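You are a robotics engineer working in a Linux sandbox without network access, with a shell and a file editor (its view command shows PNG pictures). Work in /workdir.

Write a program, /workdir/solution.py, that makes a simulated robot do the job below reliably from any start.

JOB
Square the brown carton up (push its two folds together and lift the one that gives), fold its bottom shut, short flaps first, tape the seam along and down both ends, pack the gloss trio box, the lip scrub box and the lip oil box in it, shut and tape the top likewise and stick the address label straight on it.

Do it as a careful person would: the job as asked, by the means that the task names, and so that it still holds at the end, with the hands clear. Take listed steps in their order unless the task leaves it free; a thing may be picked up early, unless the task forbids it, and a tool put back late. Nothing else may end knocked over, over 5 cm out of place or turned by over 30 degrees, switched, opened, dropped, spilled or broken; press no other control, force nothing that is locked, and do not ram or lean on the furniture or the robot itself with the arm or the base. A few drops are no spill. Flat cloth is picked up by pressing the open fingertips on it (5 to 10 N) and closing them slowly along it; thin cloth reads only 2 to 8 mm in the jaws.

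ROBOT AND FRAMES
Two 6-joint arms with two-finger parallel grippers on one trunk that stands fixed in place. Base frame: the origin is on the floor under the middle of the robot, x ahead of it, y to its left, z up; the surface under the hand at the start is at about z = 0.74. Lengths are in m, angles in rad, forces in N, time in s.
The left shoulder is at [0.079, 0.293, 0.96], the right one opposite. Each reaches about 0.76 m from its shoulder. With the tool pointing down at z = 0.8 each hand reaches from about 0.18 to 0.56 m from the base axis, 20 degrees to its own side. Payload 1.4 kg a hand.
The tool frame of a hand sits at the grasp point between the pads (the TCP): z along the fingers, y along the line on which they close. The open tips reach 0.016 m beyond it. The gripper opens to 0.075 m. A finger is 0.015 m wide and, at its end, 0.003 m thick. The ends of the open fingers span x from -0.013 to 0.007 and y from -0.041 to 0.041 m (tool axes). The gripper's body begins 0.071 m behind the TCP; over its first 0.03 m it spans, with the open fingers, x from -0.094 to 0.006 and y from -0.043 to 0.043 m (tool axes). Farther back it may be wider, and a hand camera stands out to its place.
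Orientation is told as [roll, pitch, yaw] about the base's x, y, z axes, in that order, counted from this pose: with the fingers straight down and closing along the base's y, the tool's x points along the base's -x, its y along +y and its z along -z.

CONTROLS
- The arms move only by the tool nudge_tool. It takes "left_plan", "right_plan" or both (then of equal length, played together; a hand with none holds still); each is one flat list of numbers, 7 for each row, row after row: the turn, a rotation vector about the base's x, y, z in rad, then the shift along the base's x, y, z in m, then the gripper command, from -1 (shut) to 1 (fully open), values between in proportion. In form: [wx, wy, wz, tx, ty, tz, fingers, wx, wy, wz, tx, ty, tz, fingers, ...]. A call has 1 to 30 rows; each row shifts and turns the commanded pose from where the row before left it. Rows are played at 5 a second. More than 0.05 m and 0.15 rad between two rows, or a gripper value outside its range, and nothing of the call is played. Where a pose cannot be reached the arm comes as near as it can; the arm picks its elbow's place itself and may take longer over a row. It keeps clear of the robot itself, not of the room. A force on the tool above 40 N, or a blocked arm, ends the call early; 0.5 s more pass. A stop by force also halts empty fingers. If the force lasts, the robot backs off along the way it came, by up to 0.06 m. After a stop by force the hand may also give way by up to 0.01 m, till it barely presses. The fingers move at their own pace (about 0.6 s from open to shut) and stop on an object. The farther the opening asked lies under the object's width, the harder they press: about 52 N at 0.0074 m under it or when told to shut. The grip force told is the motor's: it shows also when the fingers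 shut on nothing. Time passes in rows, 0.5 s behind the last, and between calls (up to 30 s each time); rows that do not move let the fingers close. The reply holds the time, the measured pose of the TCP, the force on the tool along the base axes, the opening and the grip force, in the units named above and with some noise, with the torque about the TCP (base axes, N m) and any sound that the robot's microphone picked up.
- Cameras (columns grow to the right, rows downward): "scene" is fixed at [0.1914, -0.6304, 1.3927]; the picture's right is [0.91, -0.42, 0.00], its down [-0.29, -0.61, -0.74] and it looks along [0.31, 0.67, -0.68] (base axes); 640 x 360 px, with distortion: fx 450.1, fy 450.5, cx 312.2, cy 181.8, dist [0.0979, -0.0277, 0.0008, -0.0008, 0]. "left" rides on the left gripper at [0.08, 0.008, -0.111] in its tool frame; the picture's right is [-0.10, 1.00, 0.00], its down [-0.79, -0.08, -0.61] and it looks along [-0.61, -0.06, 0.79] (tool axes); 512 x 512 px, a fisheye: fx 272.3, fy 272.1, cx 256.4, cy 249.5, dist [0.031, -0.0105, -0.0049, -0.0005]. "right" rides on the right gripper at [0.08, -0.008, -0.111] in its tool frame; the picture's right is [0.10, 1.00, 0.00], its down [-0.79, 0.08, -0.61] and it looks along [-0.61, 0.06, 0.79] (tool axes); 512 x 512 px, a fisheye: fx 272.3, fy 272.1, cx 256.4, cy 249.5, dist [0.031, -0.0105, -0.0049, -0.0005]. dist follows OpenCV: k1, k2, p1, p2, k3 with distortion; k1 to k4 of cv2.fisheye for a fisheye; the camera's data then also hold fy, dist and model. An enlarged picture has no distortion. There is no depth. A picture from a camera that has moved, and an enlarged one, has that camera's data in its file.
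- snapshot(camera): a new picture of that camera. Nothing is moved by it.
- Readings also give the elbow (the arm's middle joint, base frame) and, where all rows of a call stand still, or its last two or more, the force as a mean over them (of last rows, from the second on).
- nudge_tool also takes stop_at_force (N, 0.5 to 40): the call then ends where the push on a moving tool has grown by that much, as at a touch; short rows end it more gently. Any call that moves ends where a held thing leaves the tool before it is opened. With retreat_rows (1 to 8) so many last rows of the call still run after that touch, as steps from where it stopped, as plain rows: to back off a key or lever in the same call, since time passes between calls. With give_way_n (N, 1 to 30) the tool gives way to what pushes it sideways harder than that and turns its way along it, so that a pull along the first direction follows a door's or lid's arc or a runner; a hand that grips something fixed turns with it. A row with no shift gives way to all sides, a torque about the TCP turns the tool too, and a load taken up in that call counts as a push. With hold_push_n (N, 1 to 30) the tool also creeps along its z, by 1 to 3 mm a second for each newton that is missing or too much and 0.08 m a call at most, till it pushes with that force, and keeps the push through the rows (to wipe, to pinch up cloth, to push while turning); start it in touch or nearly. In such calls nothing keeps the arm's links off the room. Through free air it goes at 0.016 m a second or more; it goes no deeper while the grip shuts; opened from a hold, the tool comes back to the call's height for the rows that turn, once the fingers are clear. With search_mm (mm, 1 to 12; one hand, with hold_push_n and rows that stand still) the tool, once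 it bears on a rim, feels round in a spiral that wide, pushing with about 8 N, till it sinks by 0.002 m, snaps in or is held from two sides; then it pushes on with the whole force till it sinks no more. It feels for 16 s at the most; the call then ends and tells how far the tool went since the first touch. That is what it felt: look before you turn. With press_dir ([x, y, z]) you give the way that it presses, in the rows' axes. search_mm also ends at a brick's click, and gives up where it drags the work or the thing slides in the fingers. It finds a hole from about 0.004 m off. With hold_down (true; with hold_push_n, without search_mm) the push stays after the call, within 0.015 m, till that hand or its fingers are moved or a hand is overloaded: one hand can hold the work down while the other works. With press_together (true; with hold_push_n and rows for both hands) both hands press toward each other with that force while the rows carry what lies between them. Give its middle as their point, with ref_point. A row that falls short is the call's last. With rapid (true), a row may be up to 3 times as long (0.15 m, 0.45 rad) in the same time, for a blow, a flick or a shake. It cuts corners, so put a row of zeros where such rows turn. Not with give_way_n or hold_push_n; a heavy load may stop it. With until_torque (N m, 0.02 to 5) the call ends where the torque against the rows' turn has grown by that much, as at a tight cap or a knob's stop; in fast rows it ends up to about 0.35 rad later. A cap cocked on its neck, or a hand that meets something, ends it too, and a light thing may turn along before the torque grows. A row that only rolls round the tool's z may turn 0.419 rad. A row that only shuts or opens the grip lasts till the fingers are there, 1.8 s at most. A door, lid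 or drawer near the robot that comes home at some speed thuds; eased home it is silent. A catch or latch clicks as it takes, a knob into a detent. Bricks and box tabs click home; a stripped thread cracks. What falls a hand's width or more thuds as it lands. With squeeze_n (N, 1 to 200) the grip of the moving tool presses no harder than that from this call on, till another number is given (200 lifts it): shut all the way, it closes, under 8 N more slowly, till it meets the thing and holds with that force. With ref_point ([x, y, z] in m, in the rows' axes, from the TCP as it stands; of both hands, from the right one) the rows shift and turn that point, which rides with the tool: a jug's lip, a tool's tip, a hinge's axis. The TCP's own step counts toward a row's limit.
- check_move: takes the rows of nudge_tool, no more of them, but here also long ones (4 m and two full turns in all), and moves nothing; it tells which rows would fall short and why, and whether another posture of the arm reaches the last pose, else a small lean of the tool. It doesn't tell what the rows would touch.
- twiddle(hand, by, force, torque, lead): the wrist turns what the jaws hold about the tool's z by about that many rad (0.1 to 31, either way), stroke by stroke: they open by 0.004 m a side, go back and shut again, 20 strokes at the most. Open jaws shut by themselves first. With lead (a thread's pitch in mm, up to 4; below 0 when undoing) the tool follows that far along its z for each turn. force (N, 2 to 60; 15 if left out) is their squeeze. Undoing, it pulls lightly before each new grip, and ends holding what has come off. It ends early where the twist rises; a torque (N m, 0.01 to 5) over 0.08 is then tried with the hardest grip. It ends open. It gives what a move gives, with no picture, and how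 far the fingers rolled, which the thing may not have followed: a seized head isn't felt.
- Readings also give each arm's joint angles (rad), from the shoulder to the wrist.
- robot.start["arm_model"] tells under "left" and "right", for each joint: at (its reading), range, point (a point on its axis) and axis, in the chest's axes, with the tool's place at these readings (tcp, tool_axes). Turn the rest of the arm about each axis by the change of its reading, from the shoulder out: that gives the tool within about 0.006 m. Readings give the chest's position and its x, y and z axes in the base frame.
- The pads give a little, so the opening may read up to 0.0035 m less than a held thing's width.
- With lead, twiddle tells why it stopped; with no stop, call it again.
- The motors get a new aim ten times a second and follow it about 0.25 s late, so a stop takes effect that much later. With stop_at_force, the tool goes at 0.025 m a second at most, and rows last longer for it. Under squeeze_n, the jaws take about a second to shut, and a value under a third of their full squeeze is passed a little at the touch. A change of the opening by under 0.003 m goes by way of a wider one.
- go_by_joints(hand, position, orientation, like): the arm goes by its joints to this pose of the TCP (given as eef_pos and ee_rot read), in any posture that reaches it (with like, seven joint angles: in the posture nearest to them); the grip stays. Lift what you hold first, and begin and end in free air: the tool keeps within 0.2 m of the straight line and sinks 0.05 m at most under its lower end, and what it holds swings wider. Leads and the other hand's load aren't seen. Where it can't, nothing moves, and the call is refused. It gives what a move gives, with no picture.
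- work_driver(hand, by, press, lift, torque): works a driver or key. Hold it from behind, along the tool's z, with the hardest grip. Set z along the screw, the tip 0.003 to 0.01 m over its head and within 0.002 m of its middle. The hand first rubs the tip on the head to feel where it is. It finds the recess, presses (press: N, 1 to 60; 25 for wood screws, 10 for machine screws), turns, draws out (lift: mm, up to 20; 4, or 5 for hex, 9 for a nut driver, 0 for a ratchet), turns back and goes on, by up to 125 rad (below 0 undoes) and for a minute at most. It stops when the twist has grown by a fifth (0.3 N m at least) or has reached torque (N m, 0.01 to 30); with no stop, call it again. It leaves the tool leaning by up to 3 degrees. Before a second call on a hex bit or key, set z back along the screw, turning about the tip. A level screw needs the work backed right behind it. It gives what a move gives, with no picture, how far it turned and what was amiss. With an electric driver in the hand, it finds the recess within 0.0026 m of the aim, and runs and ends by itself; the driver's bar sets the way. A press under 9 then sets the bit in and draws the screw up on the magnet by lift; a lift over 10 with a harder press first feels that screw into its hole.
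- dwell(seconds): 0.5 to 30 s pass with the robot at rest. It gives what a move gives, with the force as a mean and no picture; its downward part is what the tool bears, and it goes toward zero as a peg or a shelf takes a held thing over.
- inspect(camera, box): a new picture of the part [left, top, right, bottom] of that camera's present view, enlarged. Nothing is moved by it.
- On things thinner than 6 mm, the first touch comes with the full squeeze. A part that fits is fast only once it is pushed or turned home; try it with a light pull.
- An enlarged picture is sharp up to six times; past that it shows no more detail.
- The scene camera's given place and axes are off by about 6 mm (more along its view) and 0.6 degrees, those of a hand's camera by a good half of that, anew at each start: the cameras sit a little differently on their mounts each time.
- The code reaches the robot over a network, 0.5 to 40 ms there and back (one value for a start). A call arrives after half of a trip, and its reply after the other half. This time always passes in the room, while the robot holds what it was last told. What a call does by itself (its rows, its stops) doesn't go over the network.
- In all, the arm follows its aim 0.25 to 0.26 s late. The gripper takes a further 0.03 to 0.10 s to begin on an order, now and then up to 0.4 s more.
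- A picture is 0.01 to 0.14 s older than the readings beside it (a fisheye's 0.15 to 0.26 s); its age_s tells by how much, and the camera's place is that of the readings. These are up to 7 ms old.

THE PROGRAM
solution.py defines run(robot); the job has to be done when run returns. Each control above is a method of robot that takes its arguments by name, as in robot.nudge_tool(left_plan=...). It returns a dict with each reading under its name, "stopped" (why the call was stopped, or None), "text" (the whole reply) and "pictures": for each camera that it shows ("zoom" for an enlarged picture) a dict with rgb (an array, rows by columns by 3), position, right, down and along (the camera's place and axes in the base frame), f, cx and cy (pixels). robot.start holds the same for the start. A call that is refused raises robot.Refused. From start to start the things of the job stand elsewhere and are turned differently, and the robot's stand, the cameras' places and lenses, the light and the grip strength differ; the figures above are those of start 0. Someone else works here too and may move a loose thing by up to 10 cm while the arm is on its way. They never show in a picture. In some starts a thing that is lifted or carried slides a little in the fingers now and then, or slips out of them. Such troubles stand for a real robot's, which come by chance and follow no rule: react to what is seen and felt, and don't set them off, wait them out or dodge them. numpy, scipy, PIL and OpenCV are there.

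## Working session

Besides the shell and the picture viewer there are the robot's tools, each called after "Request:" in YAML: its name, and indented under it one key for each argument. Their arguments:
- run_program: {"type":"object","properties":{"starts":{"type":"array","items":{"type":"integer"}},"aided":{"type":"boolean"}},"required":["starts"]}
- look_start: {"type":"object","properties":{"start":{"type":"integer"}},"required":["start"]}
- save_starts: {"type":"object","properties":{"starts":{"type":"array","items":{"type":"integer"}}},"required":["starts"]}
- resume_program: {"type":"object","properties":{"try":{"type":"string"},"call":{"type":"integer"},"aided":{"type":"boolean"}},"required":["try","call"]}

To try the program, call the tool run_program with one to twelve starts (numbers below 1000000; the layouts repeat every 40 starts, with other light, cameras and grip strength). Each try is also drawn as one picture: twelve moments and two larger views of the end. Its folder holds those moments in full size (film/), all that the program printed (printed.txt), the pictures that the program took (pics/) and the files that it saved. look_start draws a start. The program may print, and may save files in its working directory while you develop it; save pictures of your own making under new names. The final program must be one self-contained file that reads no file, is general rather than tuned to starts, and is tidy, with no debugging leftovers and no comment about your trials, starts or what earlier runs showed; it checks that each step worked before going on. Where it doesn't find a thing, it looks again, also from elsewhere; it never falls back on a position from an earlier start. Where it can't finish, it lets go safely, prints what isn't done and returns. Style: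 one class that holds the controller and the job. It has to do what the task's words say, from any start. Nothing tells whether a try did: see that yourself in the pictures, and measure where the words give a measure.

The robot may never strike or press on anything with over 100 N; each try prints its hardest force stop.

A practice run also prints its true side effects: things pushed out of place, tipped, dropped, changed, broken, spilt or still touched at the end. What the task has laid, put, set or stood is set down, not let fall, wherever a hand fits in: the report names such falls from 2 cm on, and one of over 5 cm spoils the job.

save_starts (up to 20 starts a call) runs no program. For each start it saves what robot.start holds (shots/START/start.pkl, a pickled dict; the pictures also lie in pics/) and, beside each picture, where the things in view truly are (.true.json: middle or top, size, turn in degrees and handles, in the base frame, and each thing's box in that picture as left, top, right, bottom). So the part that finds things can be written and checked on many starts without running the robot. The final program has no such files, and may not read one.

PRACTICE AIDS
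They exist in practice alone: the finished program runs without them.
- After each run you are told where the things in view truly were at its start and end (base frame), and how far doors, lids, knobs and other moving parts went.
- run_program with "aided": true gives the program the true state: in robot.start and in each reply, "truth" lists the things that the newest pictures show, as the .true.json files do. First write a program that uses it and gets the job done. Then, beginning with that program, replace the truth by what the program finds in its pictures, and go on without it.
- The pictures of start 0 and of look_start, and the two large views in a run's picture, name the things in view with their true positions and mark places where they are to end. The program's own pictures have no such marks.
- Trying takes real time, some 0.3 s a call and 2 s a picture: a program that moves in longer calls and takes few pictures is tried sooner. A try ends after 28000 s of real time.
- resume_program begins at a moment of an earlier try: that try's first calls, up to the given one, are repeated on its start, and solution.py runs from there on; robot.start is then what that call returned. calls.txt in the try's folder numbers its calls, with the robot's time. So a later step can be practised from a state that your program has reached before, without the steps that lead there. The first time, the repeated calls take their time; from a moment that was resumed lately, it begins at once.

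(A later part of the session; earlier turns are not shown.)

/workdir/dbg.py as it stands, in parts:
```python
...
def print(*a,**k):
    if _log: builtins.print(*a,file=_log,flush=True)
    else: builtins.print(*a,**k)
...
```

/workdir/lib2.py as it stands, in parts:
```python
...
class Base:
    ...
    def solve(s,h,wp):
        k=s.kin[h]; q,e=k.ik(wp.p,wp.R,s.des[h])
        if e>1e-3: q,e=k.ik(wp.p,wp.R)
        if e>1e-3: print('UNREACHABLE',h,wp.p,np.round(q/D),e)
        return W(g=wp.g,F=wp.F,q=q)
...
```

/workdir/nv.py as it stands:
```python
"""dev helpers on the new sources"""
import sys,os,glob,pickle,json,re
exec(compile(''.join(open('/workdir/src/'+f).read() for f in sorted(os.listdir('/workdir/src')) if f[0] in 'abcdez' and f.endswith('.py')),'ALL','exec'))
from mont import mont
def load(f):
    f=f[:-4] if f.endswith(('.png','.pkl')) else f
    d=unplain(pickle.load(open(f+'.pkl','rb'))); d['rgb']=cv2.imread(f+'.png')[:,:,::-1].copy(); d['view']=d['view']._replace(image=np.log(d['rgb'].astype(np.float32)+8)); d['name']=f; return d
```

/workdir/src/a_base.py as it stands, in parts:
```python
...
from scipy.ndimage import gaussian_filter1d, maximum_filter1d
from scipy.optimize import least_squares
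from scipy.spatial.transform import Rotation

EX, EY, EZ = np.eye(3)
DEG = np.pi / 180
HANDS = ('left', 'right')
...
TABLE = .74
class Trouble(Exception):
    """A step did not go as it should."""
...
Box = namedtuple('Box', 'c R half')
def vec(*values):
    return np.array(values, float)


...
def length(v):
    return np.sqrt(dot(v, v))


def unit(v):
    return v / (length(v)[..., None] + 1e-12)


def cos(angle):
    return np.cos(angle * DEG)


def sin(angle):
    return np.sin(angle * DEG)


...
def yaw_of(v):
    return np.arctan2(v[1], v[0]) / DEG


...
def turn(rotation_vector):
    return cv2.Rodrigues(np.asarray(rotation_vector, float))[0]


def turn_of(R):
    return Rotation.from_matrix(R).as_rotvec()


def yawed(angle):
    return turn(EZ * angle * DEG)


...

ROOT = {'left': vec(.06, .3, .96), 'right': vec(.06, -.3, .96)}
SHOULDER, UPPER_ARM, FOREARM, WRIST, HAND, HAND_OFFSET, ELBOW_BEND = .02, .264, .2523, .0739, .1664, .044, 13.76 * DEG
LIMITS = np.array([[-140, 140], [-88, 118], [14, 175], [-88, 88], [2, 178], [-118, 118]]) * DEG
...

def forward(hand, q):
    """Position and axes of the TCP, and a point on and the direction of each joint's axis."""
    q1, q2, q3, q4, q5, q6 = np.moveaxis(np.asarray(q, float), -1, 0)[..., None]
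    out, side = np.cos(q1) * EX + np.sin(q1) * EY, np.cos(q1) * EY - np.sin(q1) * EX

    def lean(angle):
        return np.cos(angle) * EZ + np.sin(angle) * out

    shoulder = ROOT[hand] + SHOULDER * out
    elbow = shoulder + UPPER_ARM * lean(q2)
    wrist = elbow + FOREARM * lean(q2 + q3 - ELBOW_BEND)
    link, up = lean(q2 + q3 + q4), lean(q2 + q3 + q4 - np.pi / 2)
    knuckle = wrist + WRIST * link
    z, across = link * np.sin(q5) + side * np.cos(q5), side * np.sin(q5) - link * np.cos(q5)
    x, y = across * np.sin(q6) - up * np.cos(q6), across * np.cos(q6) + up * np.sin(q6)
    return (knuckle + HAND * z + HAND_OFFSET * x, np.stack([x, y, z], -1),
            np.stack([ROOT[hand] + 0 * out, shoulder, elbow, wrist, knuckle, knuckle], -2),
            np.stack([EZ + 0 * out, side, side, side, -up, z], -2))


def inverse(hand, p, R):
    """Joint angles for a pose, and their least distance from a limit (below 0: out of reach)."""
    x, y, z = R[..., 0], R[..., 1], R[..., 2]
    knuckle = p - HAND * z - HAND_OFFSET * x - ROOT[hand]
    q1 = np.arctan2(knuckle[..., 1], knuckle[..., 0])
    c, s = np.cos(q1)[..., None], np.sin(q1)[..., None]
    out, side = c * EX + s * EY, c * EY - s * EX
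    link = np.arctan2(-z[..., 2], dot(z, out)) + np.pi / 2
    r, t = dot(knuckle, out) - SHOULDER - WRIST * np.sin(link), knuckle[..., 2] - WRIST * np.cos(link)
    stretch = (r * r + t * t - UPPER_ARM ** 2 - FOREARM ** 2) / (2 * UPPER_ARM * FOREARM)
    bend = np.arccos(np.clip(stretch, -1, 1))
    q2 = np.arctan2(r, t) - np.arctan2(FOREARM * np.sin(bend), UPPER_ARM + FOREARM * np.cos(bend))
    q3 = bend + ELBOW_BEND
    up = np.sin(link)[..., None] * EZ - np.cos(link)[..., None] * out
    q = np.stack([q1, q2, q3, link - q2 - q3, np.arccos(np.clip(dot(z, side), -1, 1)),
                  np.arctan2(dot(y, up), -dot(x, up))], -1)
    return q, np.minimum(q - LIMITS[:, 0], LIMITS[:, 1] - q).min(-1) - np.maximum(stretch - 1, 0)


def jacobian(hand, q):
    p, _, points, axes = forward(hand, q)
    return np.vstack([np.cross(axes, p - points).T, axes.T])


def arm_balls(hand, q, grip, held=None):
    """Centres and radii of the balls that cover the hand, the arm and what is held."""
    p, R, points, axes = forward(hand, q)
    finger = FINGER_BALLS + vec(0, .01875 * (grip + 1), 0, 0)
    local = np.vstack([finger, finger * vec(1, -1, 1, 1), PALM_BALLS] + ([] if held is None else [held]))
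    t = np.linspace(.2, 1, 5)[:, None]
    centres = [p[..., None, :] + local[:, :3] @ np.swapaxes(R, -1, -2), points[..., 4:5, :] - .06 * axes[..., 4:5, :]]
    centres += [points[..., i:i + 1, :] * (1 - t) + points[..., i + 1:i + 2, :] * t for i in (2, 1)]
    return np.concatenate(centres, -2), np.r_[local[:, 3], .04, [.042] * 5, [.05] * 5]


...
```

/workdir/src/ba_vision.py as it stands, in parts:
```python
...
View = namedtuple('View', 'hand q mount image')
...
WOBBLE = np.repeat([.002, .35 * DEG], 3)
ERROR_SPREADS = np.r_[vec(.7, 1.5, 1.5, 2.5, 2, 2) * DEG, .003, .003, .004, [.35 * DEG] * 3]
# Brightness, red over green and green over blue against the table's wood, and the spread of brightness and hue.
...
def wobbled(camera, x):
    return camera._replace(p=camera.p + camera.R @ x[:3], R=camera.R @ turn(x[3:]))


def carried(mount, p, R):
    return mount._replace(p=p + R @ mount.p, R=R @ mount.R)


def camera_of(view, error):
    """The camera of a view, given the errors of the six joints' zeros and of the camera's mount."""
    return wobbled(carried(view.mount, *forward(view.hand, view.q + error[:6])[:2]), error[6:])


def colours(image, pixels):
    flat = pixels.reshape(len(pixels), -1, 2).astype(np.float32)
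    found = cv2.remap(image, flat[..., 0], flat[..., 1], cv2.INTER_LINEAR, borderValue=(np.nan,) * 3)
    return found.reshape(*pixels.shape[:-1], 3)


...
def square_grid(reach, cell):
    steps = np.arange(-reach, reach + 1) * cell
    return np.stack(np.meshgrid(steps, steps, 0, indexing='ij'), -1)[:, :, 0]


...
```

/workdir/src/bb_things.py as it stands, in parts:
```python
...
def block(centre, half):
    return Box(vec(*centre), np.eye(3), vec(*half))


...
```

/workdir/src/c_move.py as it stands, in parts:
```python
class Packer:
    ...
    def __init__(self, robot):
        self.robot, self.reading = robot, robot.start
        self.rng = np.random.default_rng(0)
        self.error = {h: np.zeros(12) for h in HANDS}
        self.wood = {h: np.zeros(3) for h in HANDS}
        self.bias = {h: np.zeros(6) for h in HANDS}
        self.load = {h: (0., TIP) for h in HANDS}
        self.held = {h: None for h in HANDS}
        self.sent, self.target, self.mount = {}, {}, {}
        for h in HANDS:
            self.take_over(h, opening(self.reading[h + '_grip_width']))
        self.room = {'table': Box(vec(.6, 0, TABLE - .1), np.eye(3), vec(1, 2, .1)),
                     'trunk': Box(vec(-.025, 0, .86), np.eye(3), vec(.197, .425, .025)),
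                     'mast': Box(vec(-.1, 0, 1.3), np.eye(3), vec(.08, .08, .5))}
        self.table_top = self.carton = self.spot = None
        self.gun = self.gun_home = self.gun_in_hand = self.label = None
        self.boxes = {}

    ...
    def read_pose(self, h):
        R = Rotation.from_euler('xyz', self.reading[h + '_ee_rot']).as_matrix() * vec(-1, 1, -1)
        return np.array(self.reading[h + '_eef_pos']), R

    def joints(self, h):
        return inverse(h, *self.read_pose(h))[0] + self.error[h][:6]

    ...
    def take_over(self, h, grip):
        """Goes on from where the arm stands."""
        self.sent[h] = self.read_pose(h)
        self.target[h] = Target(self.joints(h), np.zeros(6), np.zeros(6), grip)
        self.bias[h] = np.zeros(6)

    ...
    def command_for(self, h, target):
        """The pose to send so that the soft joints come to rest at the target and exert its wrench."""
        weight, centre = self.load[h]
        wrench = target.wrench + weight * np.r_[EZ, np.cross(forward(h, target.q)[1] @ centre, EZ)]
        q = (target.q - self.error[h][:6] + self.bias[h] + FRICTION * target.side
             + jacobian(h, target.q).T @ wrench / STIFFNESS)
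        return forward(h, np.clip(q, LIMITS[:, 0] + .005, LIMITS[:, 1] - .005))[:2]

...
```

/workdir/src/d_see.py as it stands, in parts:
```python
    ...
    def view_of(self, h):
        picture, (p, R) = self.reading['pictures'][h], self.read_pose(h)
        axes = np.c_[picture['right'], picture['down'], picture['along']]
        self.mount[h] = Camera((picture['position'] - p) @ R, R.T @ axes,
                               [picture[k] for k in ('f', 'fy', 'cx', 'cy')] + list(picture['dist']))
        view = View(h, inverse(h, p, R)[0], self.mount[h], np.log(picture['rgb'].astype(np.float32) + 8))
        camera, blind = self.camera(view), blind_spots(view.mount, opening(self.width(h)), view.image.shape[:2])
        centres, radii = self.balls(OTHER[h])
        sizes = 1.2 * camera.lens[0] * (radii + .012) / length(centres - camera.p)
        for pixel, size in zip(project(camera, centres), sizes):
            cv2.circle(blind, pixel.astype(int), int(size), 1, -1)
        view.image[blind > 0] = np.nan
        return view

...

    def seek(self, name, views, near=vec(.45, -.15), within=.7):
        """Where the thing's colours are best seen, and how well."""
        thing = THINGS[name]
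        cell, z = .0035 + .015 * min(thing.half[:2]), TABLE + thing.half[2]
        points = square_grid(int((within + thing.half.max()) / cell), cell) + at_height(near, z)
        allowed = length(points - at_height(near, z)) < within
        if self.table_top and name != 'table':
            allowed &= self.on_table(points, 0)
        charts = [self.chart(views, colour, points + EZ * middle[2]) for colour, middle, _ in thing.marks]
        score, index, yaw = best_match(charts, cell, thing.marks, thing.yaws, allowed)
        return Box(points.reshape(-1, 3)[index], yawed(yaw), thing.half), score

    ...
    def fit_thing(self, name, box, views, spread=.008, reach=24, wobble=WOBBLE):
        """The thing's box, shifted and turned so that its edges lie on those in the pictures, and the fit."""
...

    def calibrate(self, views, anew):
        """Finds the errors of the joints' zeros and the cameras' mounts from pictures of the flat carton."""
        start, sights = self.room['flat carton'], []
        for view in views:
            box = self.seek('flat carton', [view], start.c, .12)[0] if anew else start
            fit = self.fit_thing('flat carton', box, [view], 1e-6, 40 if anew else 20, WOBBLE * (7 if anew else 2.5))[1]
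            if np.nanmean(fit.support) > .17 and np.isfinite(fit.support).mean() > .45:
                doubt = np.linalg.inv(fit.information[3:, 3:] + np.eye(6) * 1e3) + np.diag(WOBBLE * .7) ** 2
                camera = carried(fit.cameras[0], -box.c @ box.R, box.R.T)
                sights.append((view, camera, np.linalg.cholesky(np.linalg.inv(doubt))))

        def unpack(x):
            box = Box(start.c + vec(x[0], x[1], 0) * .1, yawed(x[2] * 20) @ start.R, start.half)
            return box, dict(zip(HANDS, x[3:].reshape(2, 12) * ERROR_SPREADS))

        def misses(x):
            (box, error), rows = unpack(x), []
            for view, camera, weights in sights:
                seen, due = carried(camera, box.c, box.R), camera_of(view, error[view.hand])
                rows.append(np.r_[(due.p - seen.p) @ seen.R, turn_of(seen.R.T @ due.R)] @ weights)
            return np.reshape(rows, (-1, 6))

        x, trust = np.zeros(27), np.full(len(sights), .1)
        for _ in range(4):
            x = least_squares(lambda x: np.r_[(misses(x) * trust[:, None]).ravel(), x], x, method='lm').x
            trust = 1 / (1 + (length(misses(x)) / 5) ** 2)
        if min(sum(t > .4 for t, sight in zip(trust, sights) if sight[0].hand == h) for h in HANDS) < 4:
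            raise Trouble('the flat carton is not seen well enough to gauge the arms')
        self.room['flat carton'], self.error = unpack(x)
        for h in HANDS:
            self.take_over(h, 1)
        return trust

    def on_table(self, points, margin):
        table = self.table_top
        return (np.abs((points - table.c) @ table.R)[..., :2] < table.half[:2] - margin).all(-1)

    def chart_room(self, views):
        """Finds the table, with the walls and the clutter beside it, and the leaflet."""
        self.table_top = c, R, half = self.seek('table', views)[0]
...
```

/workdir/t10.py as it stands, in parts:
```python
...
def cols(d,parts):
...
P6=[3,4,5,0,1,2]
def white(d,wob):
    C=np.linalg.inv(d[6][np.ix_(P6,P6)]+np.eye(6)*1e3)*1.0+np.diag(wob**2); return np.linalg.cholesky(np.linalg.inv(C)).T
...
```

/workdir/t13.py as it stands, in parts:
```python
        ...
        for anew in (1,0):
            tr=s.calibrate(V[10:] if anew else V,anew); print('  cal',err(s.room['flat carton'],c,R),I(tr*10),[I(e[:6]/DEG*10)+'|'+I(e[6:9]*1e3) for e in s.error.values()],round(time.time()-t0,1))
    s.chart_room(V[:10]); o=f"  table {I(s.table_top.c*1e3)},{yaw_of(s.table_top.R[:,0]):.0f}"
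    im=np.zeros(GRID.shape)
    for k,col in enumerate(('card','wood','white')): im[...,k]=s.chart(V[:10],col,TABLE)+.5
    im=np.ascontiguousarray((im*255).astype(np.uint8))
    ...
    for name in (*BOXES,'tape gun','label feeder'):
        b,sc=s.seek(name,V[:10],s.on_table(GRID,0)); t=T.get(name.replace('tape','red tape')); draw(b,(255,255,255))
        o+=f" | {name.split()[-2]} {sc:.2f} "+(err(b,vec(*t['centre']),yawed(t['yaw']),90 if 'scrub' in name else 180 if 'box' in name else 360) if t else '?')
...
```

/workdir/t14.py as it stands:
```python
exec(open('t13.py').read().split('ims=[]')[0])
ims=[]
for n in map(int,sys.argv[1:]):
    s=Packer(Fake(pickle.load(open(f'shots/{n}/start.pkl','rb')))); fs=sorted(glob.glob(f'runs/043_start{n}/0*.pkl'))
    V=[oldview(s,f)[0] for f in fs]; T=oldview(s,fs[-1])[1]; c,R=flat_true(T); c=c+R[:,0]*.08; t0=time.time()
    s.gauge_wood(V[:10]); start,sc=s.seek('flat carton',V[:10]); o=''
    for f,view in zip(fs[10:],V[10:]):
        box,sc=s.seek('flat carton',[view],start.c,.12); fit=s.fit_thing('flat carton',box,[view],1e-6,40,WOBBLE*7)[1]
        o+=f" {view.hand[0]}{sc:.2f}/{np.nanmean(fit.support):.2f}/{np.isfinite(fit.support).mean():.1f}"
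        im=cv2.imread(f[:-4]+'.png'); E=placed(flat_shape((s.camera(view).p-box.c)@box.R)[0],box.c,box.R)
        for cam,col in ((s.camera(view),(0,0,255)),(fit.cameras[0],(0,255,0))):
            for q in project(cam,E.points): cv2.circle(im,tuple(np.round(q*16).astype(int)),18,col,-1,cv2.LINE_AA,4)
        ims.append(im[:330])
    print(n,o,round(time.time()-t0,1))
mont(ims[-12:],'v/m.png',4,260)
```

```bash
cd /workdir; cat > t17.py <<'E'
import t10
from t10 import *
data=[d for d in data if not (d[0]==16 and d[1]=='left' and abs(d[3][4])>.02)]
def cols2(d,parts):
    h,q=d[1],d[2]; J=jacobian(h,q); p,R,P,Z=forward(h,q); base=parts.strip('PRTWL'); o=[];s=[]
    if base: a,b=cols(d,base); o.append(a); s+=list(b)
    if 'P' in parts: o.append(J*vec(1,1,1,0,0,0)[:,None]); s+=[1*DEG]*6
    if 'R' in parts: o.append(J*vec(0,0,0,1,1,1)[:,None]); s+=[2*DEG]*6
    if 'T' in parts: o.append(np.block([[R,0*R],[0*R,R]])); s+=[.003]*3+[1.5*DEG]*3
    if 'W' in parts: o.append(np.eye(6)); s+=[.003]*3+[1*DEG]*3
    if 'L' in parts:
        for j in range(1,5):
            a=Z[j]; b=unit(P[j+1]-P[j]) if j<4 else Z[5]; B=np.c_[b,np.cross(a,b)]
            o.append(np.vstack([np.c_[B,a],np.zeros((3,3))])); s+=[.001]*3
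            o.append(np.vstack([np.cross(B.T,p-P[j]).T,B])); s+=[.3*DEG]*2
    return np.hstack(o),np.array(s)
for parts in sys.argv[1:]:
    E=[]; X_=[]; ev=0
    for run in sorted({d[0] for d in data}):
        for h in HANDS:
            L=[d for d in data if d[0]==run and d[1]==h]; W=[white(d,wob) for d in L]; s=cols2(L[0],parts)[1]
            X=np.array([cols2(d,parts)[0]*s for d in L]); Y=np.array([d[3][P6] for d in L]); XW=np.array([w@x for w,x in zip(W,X)]); YW=np.array([w@y for w,y in zip(W,Y)])
            def sol(i): M=XW[i].reshape(-1,len(s)); return np.linalg.solve(M.T@M+np.eye(len(s)),M.T@YW[i].ravel())
            n=len(L); E+=[Y[i]-X[i]@sol(np.arange(n)!=i) for i in range(n)]; X_.append(sol(np.ones(n,bool))*s)
            M=XW.reshape(-1,len(s)); K=M@M.T+np.eye(len(M)); y=YW.ravel(); ev+=y@np.linalg.solve(K,y)+np.linalg.slogdet(K)[1]
    E=np.array(E); print(parts,'evid',round(ev),'loo mad mm',np.round(np.median(np.abs(E[:,:3]),0)*1480,1),'deg',np.round(np.median(np.abs(E[:,3:]),0)*1.48/DEG,2),'rms',np.round(E[:,:3].std(0)*1e3,1))
    if parts=='mPR':
        for x in X_: print('     pos',I(x[6:12]/DEG*10),' rot',I(x[12:]/DEG*10))
E
python3 t17.py qm qmb mPR mPRW mRW mRT qmT qmW qmP qmL qmbL qmbg mPRT mPRTW qmbP qmbR qmgR qmdR
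```

```text
qm evid 3206 loo mad mm [4.3 4.8 3.3] deg [0.49 0.46 0.54] rms [4.8 4.6 4.6]
qmb evid 2466 loo mad mm [3.4 3.2 3.1] deg [0.42 0.47 0.41] rms [4.  3.7 3.9]
mPR evid 2773 loo mad mm [3.4 3.7 3. ] deg [0.51 0.5  0.44] rms [4.3 4.6 4.3]
     pos 7,5,5,14,1,-6  rot -2,5,5,5,-2,-20
     pos 2,6,-9,8,-1,1  rot -4,3,3,3,16,15
     pos -6,0,7,-12,-1,-1  rot 3,-9,-9,-9,-7,21
     pos 8,-13,-5,5,17,0  rot 6,6,6,6,32,12
     pos -1,8,-4,6,-36,2  rot -14,11,11,11,-26,54
     pos -2,12,-2,-9,-4,2  rot -6,-11,-11,-11,-2,4
     pos -1,-4,14,-41,27,-6  rot 9,-10,-10,-10,13,17
     pos 3,10,-6,5,5,-3  rot -1,-8,-8,-8,1,-3
     pos -3,9,2,-8,-29,1  rot 7,1,1,1,11,-2
     pos -9,11,-9,-12,-12,8  rot -24,2,2,2,-15,23
     pos -1,5,-2,5,-14,0  rot -6,0,0,0,-8,19
     pos -11,7,0,-10,-38,-1  rot -9,-5,-5,-5,-19,-2
     pos -5,5,-4,-10,-14,3  rot -3,-5,-5,-5,-4,19
     pos -2,6,-8,8,6,1  rot -6,0,0,0,3,36
mPRW evid 2393 loo mad mm [3.  3.  2.8] deg [0.47 0.45 0.43] rms [3.9 3.8 4.1]
mRW evid 3242 loo mad mm [3.2 3.6 3.6] deg [0.57 0.55 0.46] rms [4.6 4.8 5.7]
mRT evid 4690 loo mad mm [4.6 6.3 5.5] deg [0.77 0.61 0.49] rms [5.2 6.7 6.1]
qmT evid 3221 loo mad mm [4.2 4.8 3.3] deg [0.52 0.47 0.51] rms [4.9 4.6 4.6]
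qmW evid 2388 loo mad mm [3.1 2.8 3.7] deg [0.49 0.54 0.44] rms [3.9 3.6 4.1]
qmP evid 2749 loo mad mm [3.6 3.9 2.9] deg [0.49 0.51 0.43] rms [4.3 4.6 4.2]
qmL evid 2814 loo mad mm [4.1 3.8 3.6] deg [0.49 0.49 0.42] rms [4.5 4.5 4.3]
qmbL evid 2334 loo mad mm [3.  3.4 3. ] deg [0.46 0.48 0.41] rms [4.  3.8 3.8]
qmbg evid 2409 loo mad mm [2.5 3.3 2.5] deg [0.47 0.46 0.4 ] rms [3.8 3.8 4. ]
mPRT evid 2807 loo mad mm [3.5 3.8 3.2] deg [0.54 0.56 0.44] rms [4.4 4.6 4.2]
mPRTW evid 2431 loo mad mm [3.2 3.  2.8] deg [0.5  0.46 0.4 ] rms [3.9 3.8 4.1]
qmbP evid 2365 loo mad mm [3.1 3.1 2.5] deg [0.47 0.44 0.44] rms [4.  3.9 3.9]
qmbR evid 2395 loo mad mm [3.  3.2 2.8] deg [0.49 0.46 0.44] rms [4.  3.9 3.9]
qmgR evid 2679 loo mad mm [3.2 3.9 3. ] deg [0.49 0.52 0.43] rms [4.2 4.6 4.4]
qmdR evid 2542 loo mad mm [3.2 3.8 3.3] deg [0.47 0.52 0.46] rms [4.4 4.4 5. ]
```

```bash
cd /workdir; cat > t18.py <<'E'
exec(open('t17.py').read().split('for parts in sys')[0])
for parts in ('qmW','qmb'):
  for run in sorted({d[0] for d in data}):
    o=f'{parts} {run:2d} '
    for h in HANDS:
        L=[d for d in data if d[0]==run and d[1]==h]; W=[white(d,wob) for d in L]; s=cols2(L[0],parts)[1].copy(); s[12:15]=.006; s[15:]=1*DEG
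        M=np.vstack([w@(cols2(d,parts)[0]*s) for w,d in zip(W,L)]); y=np.concatenate([w@d[3][P6] for w,d in zip(W,L)]); C=np.linalg.inv(M.T@M+np.eye(len(s))); x=C@M.T@y*s
        o+=f"{h[0]} q {I(x[:6]/DEG*10):24s} m {I(x[6:9]*1e3):9s} t {I(x[12:15]*1e3):9s} r {I(x[15:]/DEG*10):12s}| "
    print(o)
  print('sd',np.sqrt(np.diag(C))*s/np.r_[[DEG]*6,[.001]*3,[DEG]*3,[.001]*3,[DEG]*3])
E
python3 t18.py
```

```text
qmW  1 l q 1,2,6,16,4,-24           m -4,-3,5   t 7,3,-2    r -2,-12,-3   | r q -8,3,-3,14,8,15          m 1,3,-1    t 5,8,-4    r -4,-7,1     | 
qmW  3 l q -3,1,6,-23,-2,15         m -4,-2,5   t -5,1,-1   r -5,-13,5    | r q -1,-4,8,20,23,15         m 1,3,-4    t 15,7,-4   r -5,-5,7     | 
qmW 16 l q -8,5,-2,27,-29,47        m 0,-1,0    t 12,-2,0   r 4,1,-12     | r q -4,7,-5,-30,-2,2         m 1,1,2     t -11,0,2   r 2,-4,-3     | 
qmW 21 l q 0,-9,21,-42,24,9         m 1,-6,-6   t 2,-4,-2   r 10,-9,9     | r q 7,1,-9,-10,5,-6          m 3,-3,0    t -7,-4,-1  r 6,-4,-9     | 
qmW 29 l q -19,13,4,-10,-12,4       m -1,2,5    t 14,13,5   r -16,15,15   | r q -26,11,-5,-3,-19,26      m -2,7,3    t 2,11,1    r -7,2,2      | 
qmW 33 l q -9,4,-2,5,-10,17         m -1,-1,2   t 7,7,0     r -5,-3,0     | r q -17,6,-3,-18,-27,-1      m 5,1,-4    t -4,6,-2   r -6,0,6      | 
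qmW 39 l q -7,7,-3,-13,-9,16        m -1,2,1    t 2,2,1     r -6,-3,-1    | r q -9,-1,-2,3,4,32          m -3,-1,2   t 1,3,-2    r 1,0,0       | 
sd [0.2566 0.3016 0.3723 0.382  0.1771 0.4116 1.0322 1.0141 1.2447 0.15   0.1378 0.3291 1.0883 1.2665 1.6376 0.2335 0.1685 0.3496]
qmb  1 l q 0,10,5,11,3,-21          m -4,-3,5   t 6,5,-6    r -4,-10,0    | r q -4,5,-1,10,10,15         m 2,3,-1    t 4,8,-5    r -4,-6,-2    | 
qmb  3 l q -1,10,3,-32,-5,14        m -4,-2,6   t -9,2,-5   r -5,-9,0     | r q 3,-2,9,17,25,12          m 1,2,-4    t 14,5,-5   r -5,-5,1     | 
qmb 16 l q -9,5,-1,28,-26,53        m 0,-1,0    t 16,1,1    r 0,2,-4      | r q -4,8,-4,-32,-1,3         m 2,1,2     t -11,1,1   r 3,-3,-2     | 
qmb 21 l q 1,-16,22,-42,19,3        m 0,-6,-5   t -1,-7,0   r 14,-6,1     | r q 0,3,-9,-12,3,-4          m 3,-3,0    t -9,-1,-3  r 6,-4,0      | 
qmb 29 l q -4,15,1,-15,-13,3        m -1,1,5    t 5,8,7     r -13,19,-2   | r q -18,10,-4,-2,-16,24      m -2,7,2    t 2,12,3    r -5,2,-8     | 
qmb 33 l q -6,7,-3,1,-10,17         m -1,-1,2   t 5,9,-1    r -3,-1,-3    | r q -10,4,-3,-16,-27,-4      m 4,1,-4    t -4,4,-2   r -6,-1,-4    | 
qmb 39 l q -4,11,-4,-17,-9,18       m 0,2,1     t 1,3,-1    r -5,-1,-2    | r q -6,-2,-2,3,4,32          m -3,0,2    t 2,3,-2    r 2,2,-3      | 
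sd [0.8423 0.3271 0.3675 0.3637 0.1335 0.3724 1.0094 1.0226 1.243  0.1509 0.14   0.3289 1.098  1.0355 1.7185 0.1616 0.1817 0.8341]
```

```bash
cd /workdir; python3 - <<'E'
import re
p='/workdir/src/a_base.py'; s=open(p).read()
s=s.replace("""ROOT = {'left': vec(.06, .3, .96), 'right': vec(.06, -.3, .96)}
""","""# Where an arm's first joint lies, and the axes of its mount.
Arm = namedtuple('Arm', 'root R')
ARMS = {'left': Arm(vec(.06, .3, .96), np.eye(3)), 'right': Arm(vec(.06, -.3, .96), np.eye(3))}
""")
s=s.replace("def forward(hand, q):","def forward(arm, q):").replace("def inverse(hand, p, R):","def inverse(arm, p, R):")
s=s.replace("""    out, side = np.cos(q1) * EX + np.sin(q1) * EY, np.cos(q1) * EY - np.sin(q1) * EX

    def lean(angle):
        return np.cos(angle) * EZ + np.sin(angle) * out

    shoulder = ROOT[hand] + SHOULDER * out""","""    ahead, left, high = arm.R.T
    out, side = np.cos(q1) * ahead + np.sin(q1) * left, np.cos(q1) * left - np.sin(q1) * ahead

    def lean(angle):
        return np.cos(angle) * high + np.sin(angle) * out

    shoulder = arm.root + SHOULDER * out""")
s=s.replace("np.stack([ROOT[hand] + 0 * out,","np.stack([arm.root + 0 * out,").replace("np.stack([EZ + 0 * out, side","np.stack([high + 0 * out, side")
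s=s.replace("""    x, y, z = R[..., 0], R[..., 1], R[..., 2]
    knuckle = p - HAND * z - HAND_OFFSET * x - ROOT[hand]""","""    x, y, z = np.moveaxis(arm.R.T @ R, -1, 0)
    knuckle = (p - arm.root) @ arm.R - HAND * z - HAND_OFFSET * x""")
s=s.replace("""def jacobian(hand, q):
    p, _, points, axes = forward(hand, q)""","""def jacobian(arm, q):
    p, _, points, axes = forward(arm, q)""").replace("def arm_balls(hand, q","def arm_balls(arm, q").replace("axes = forward(hand, q)","axes = forward(arm, q)")
s=s.replace("from scipy.optimize import least_squares\n","")
open(p,'w').write(s)
p='/workdir/src/ba_vision.py'; s=open(p).read()
a=s.index("def camera_of"); b=s.index("def colours")
s=s[:a]+'''def arm_of(hand, error):
    return Arm(ARMS[hand].root + error[12:15], turn(error[15:]))


def camera_of(view, error):
    """The camera of a view, given the errors of the joints' zeros, of the camera's mount and of the arm's mount."""
    return wobbled(carried(view.mount, *forward(arm_of(view.hand, error), view.q + error[:6])[:2]), error[6:12])


'''+s[b:]
s=s.replace("ERROR_SPREADS = np.r_[vec(.7, 1.5, 1.5, 2.5, 2, 2) * DEG, .003, .003, .004, [.35 * DEG] * 3]","ERROR_SPREADS = np.r_[vec(1, 1, 1, 2.5, 2, 2.5) * DEG, .003, .003, .004, [.35 * DEG] * 3, .009, .007, .004, [.7 * DEG] * 3]")
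open(p,'w').write(s)
p='/workdir/src/c_move.py'; s=open(p).read()
s=s.replace("np.zeros(12) for h in HANDS}","np.zeros(18) for h in HANDS}\n        self.arm = dict(ARMS)")
s=s.replace("inverse(h, *self.read_pose(h))","inverse(ARMS[h], *self.read_pose(h))").replace("return forward(h, np.clip(","return forward(ARMS[h], np.clip(")
s=re.sub(r"(forward|inverse|jacobian|arm_balls)\(h,",r"\1(self.arm[h],",s)
open(p,'w').write(s)
p='/workdir/src/d_see.py'; s=open(p).read()
s=s.replace("View(h, inverse(h, p, R)[0]","View(h, inverse(ARMS[h], p, R)[0]").replace("ROOT[h]","ARMS[h].root")
s=re.sub(r"(forward|inverse|jacobian|arm_balls)\(h,",r"\1(self.arm[h],",s)
a=s.index("    def calibrate"); b=s.index("    def on_table")
s=s[:a]+'''    def calibrate(self, views, anew):
        """Finds the errors of the arms and their cameras from pictures of the flat carton."""
        start, sights = self.room['flat carton'], []
        yaws = yaw_of(start.R[:, 0]) + np.arange(-16, 17, 4)
        for view in views:
            box = self.seek('flat carton', [view], start.c, .1, yaws)[0] if anew else start
            fit = self.fit_thing('flat carton', box, [view], 1e-6, 40 if anew else 20, WOBBLE * (7 if anew else 2.5))[1]
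            if np.nanmean(fit.support) > .2 and np.isfinite(fit.support).mean() > .45:
                doubt = np.linalg.inv(fit.information[3:, 3:] + np.eye(6) * 1e3) + np.diag(WOBBLE * .7) ** 2
                camera = carried(fit.cameras[0], -box.c @ box.R, box.R.T)
                sights.append((view, camera, np.linalg.cholesky(np.linalg.inv(doubt))))
        if min(sum(sight[0].hand == h for sight in sights) for h in HANDS) < 5:
            raise Trouble('the flat carton is not seen well enough to gauge the arms')

        def unpack(x):
            box = Box(start.c + vec(x[0], x[1], 0) * .1, yawed(x[2] * 20) @ start.R, start.half)
            return box, dict(zip(HANDS, x[3:].reshape(2, -1) * ERROR_SPREADS))

        def misses(x):
            (box, error), rows = unpack(x), []
            for view, camera, weights in sights:
                seen, due = carried(camera, box.c, box.R), camera_of(view, error[view.hand])
                rows.append(np.r_[(due.p - seen.p) @ seen.R, turn_of(seen.R.T @ due.R)] @ weights)
            return np.array(rows)

        x = np.zeros(3 + 2 * len(ERROR_SPREADS))
        J = np.stack([(misses(step) - misses(x)) * 100 for step in np.eye(len(x)) * .01], -1)
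        for _ in range(15):
            miss = misses(x)
            trust = 1 / (1 + (length(miss) / max(5, 1.5 * np.median(length(miss)))) ** 2)
            weighted = (J * trust[:, None, None]).reshape(-1, len(x))
            x -= np.linalg.solve(weighted.T @ weighted + np.eye(len(x)), weighted.T @ (miss * trust[:, None]).ravel() + x)
        self.room['flat carton'], self.error = unpack(x)
        for h in HANDS:
            self.arm[h] = arm_of(h, self.error[h])
            self.take_over(h, 1)
        return length(miss)

'''+s[b:]
s=s.replace("near=vec(.45, -.15), within=.7):","near=vec(.45, -.15), within=.7, yaws=None):").replace("thing.marks, thing.yaws, allowed)","thing.marks, thing.yaws if yaws is None else yaws, allowed)")
open(p,'w').write(s)
p='/workdir/t13.py'; s=open(p).read()
s=s.replace("I(tr*10)","I(tr)").replace("+'|'+I(e[6:9]*1e3)","+'|'+I(e[12:15]*1e3)").replace("im=np.zeros(GRID.shape)","CELL=.004; GRID=square_grid(190,CELL)[30:-60]+vec(.5,-.15,TABLE); im=np.zeros(GRID.shape)").replace("col,TABLE)","col,GRID)").replace(",s.on_table(GRID,0))",")")
open(p,'w').write(s)
E
python3 t13.py 1 3 6 9 13 15 16 21 27 29 33 39 | cut -c1-250
```

```text
1 wood ['489,16,18', '488,14,19'] flat 0.62 5,7,0.6 1.3
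  cal -2,-5,0.5 5,2,2,2,2,2,1,2,1,2,3,1 ['1,3,4,12,2,-23|0,0,-4', '-1,3,2,4,10,15|0,1,0'] 4.2
  cal -4,-4,0.4 3,2,1,2,2,2,2,2,2,2,2,1,2,1,2,1,3,2,1 ['1,8,2,10,3,-23|0,-1,-5', '-1,3,1,7,10,17|0,1,-3'] 7.0
  table 833,73,740,68 | trio 0.64 -18,-1,1.0 | oil 0.52 -15,3,0.0 | scrub 0.62 -10,0,2.0 | tape 0.23 74,1102,-127.0 | label 0.28 -82,18,177.0 23.8
3 wood ['504,14,25', '501,14,26'] flat 0.52 -1,26,2.6 1.2
  cal -6,-9,-1.0 1,3,1,1,1,4,1,2,1,2,6 ['-7,2,1,-29,-7,17|-7,0,-4', '-1,2,9,11,24,17|7,1,0'] 4.1
  cal -6,-10,-0.8 2,1,2,1,2,2,3,2,3,2,2,1,2,4,2,2,1,2,7 ['-7,6,-1,-32,-8,16|-7,0,-4', '-2,2,5,18,26,15|7,0,-3'] 6.7
  table 557,-168,740,0 | trio 0.66 -6,-7,-3.0 | oil 0.50 4,-2,6.0 | scrub 0.61 -3,-2,-1.0 | tape 0.49 -7,-5,-9.0 | label 0.40 -58,-5,178.0 21.7
6 wood ['489,15,24', '492,17,26'] flat 0.6 -2,-4,-0.4 1.2
  table 877,-52,740,68 | trio 0.59 -13,-8,-1.0 | oil 0.50 -56,14,17.0 | scrub 0.54 -6,-2,0.0 | tape 0.25 520,498,-162.0 | label 0.31 -66,-1,-85.0 16.1
9 wood ['488,15,21', '473,18,24'] flat 0.36 -9,11,-6.1 1.0
  table 859,-34,740,68 | trio 0.56 -9,0,-6.0 | oil 0.46 -6,-10,-5.0 | scrub 0.56 -1,-17,-6.0 | tape 0.26 527,538,-157.0 | label 0.24 -79,136,45.0 15.4
13 wood ['492,16,24', '499,19,26'] flat 0.61 -9,-3,0.9 1.2
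  table 646,-97,740,-6 | trio 0.25 549,-354,-30.0 | oil 0.35 19,-4,-5.0 | scrub 0.56 17,-4,-6.0 | tape 0.58 -5,14,4.0 | label 0.30 -41,-20,-87.0 19.3
15 wood ['501,14,20', '501,14,21'] flat 0.62 5,3,5.7 1.2
  table 717,-70,740,10 | trio 0.68 -11,1,5.0 | oil 0.26 470,-96,-84.0 | scrub 0.64 -13,-8,0.0 | tape 0.34 71,21,176.0 | label 0.41 -12,0,0.0 17.1
16 wood ['489,16,25', '505,9,20'] flat 0.6 -21,6,2.1 1.2
  cal 2,13,1.8 3,2,1,3,2,1,1,1,5,1,1,7 ['1,4,1,28,-28,51|7,1,0', '8,4,-4,-31,-2,2|-7,-1,1'] 4.1
  cal 2,14,1.6 1,2,1,2,1,2,2,2,1,3,2,2,3,2,1,1,1,2,1,1,1 ['2,5,-3,33,-26,53|7,-1,-2', '7,1,-3,-30,-2,3|-7,1,-1'] 7.2
  table 708,-123,740,8 | trio 0.72 -16,11,5.0 | oil 0.58 -18,19,5.0 | scrub 0.68 -10,13,0.0 | tape 0.49 7,22,0.0 | label 0.24 -55,-675,-32.0 23.5
21 wood ['500,14,20', '480,15,22'] flat 0.59 -11,5,2.1 1.4
  cal 8,1,-0.4 2,2,1,3,2,5,2,12,1,3,1,2 ['3,-1,5,-33,18,10|1,-2,2', '-1,1,-8,-13,1,-1|-1,2,-1'] 4.5
  cal 7,1,-0.1 1,2,2,3,0,2,2,2,2,2,1,1,2,3,3,2,11,2,2,2,2 ['2,2,3,-33,17,9|1,-1,0', '-1,-1,-3,-15,3,-3|-1,1,-3'] 7.9
  table 672,-141,740,6 | trio 0.53 2,-1,-1.0 | oil 0.64 3,-1,-1.0 | scrub 0.61 4,-2,-2.0 | tape 0.50 6,11,-1.0 | label 0.34 -65,6,174.0 23.8
27 wood ['510,17,20', '502,13,19'] flat 0.5 16,-6,-1.0 1.2
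  table 575,-177,740,-2 | trio 0.61 -18,-2,-4.0 | oil 0.48 -15,-5,3.0 | scrub 0.55 -18,-9,-12.0 | tape 0.34 36,1,-32.0 | label 0.32 ? 15.6
29 wood ['485,32,29', '503,18,21'] flat 0.68 -9,4,1.3 1.1
  cal 0,-5,0.9 17,7,3,4,4,11,2,10,14,3,13,5 ['6,-5,-3,0,-1,3|-6,-5,3', '-13,-2,-1,2,-11,19|5,5,-2'] 3.8
  cal -2,1,1.0 2,3,1,6,3,2,3,1,2,7,7,4,2,2,9,3,7,1,2 ['2,1,-4,4,-4,-7|-2,0,-3', '-4,3,-1,-4,-14,33|2,0,2'] 6.3
  table 993,73,740,66 | trio 0.35 393,-137,-88.0 | oil 0.29 230,-329,80.0 | scrub 0.29 230,-393,4.0 | tape 0.25 290,566,169.0 | label 0.43 -4,5,1.0 21.0
33 wood ['495,12,20', '494,16,22'] flat 0.67 -9,-7,-3.4 1.2
  cal 2,2,1.0 3,1,2,2,2,2,1,1,2,2,2 ['-1,1,-2,2,-10,15|-1,4,-1', '0,5,4,-25,-26,0|1,-4,4'] 3.7
  cal 3,4,1.0 2,1,1,2,1,2,1,2,3,3,2,3,2,2,2,2,1,2,2,2 ['2,9,-3,1,-7,18|-1,1,-3', '-3,2,2,-19,-26,-3|0,-1,0'] 6.3
  table 646,-114,740,0 | trio 0.66 -5,3,3.0 | oil 0.52 -9,9,-4.0 | scrub 0.64 -5,3,1.0 | tape 0.42 7,4,1.0 | label 0.36 -66,2,-174.0 21.8
39 wood ['499,16,23', '487,16,25'] flat 0.73 -5,12,3.1 1.2
  cal 1,0,0.4 5,1,1,1,2,1,2,2,2,1,3,1 ['-1,7,-3,-18,-8,21|-3,0,0', '-3,-1,-1,-2,4,32|2,0,0'] 4.2
  cal 1,0,0.2 2,2,1,2,2,1,2,2,1,2,2,2,2,2,2,2,1,2,1 ['-2,7,-2,-20,-7,18|-4,1,0', '-3,-4,-3,5,4,36|4,-1,-3'] 6.9
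  table 592,-159,740,0 | trio 0.70 0,2,-3.0 | oil 0.62 0,3,1.0 | scrub 0.64 3,-3,5.0 | tape 0.59 1,4,-2.0 | label 0.38 -48,26,-175.0 22.1
```

```bash
cd /workdir; cp v/m.png v/m1.png; python3 t14.py 29; python3 - <<'E'
import cv2,numpy as np
a=cv2.imread('/workdir/v/m1.png'); b=cv2.imread('/workdir/v/m.png'); W=max(a.shape[1],b.shape[1])
pad=lambda x:np.pad(x,((0,0),(0,W-x.shape[1]),(0,0)))
cv2.imwrite('/workdir/v/m.png',np.vstack([pad(a),pad(b)]))
import pickle,glob
for f in sorted(glob.glob('/workdir/runs/043_start29/0*.pkl')):
    d=pickle.load(open(f,'rb')); print(f[-9:-4],[ (t['centre'],t['yaw']) for t in d['fresh'] if t['name']=='brown carton back wall'],end='; ')
E
```

```text
29  r0.41/0.22/0.7 r0.53/0.29/0.9 r0.52/0.33/0.9 r0.63/0.31/0.9 r0.66/0.23/0.9 r0.55/0.28/0.8 l0.45/0.32/0.9 l0.39/0.33/0.9 l0.42/0.33/0.7 l0.52/0.34/1.0 l0.48/0.26/0.9 l0.48/0.33/0.9 7.9Traceback (most recent call last):
  File "<stdin>", line 7, in <module>
KeyError: 'yaw'
```

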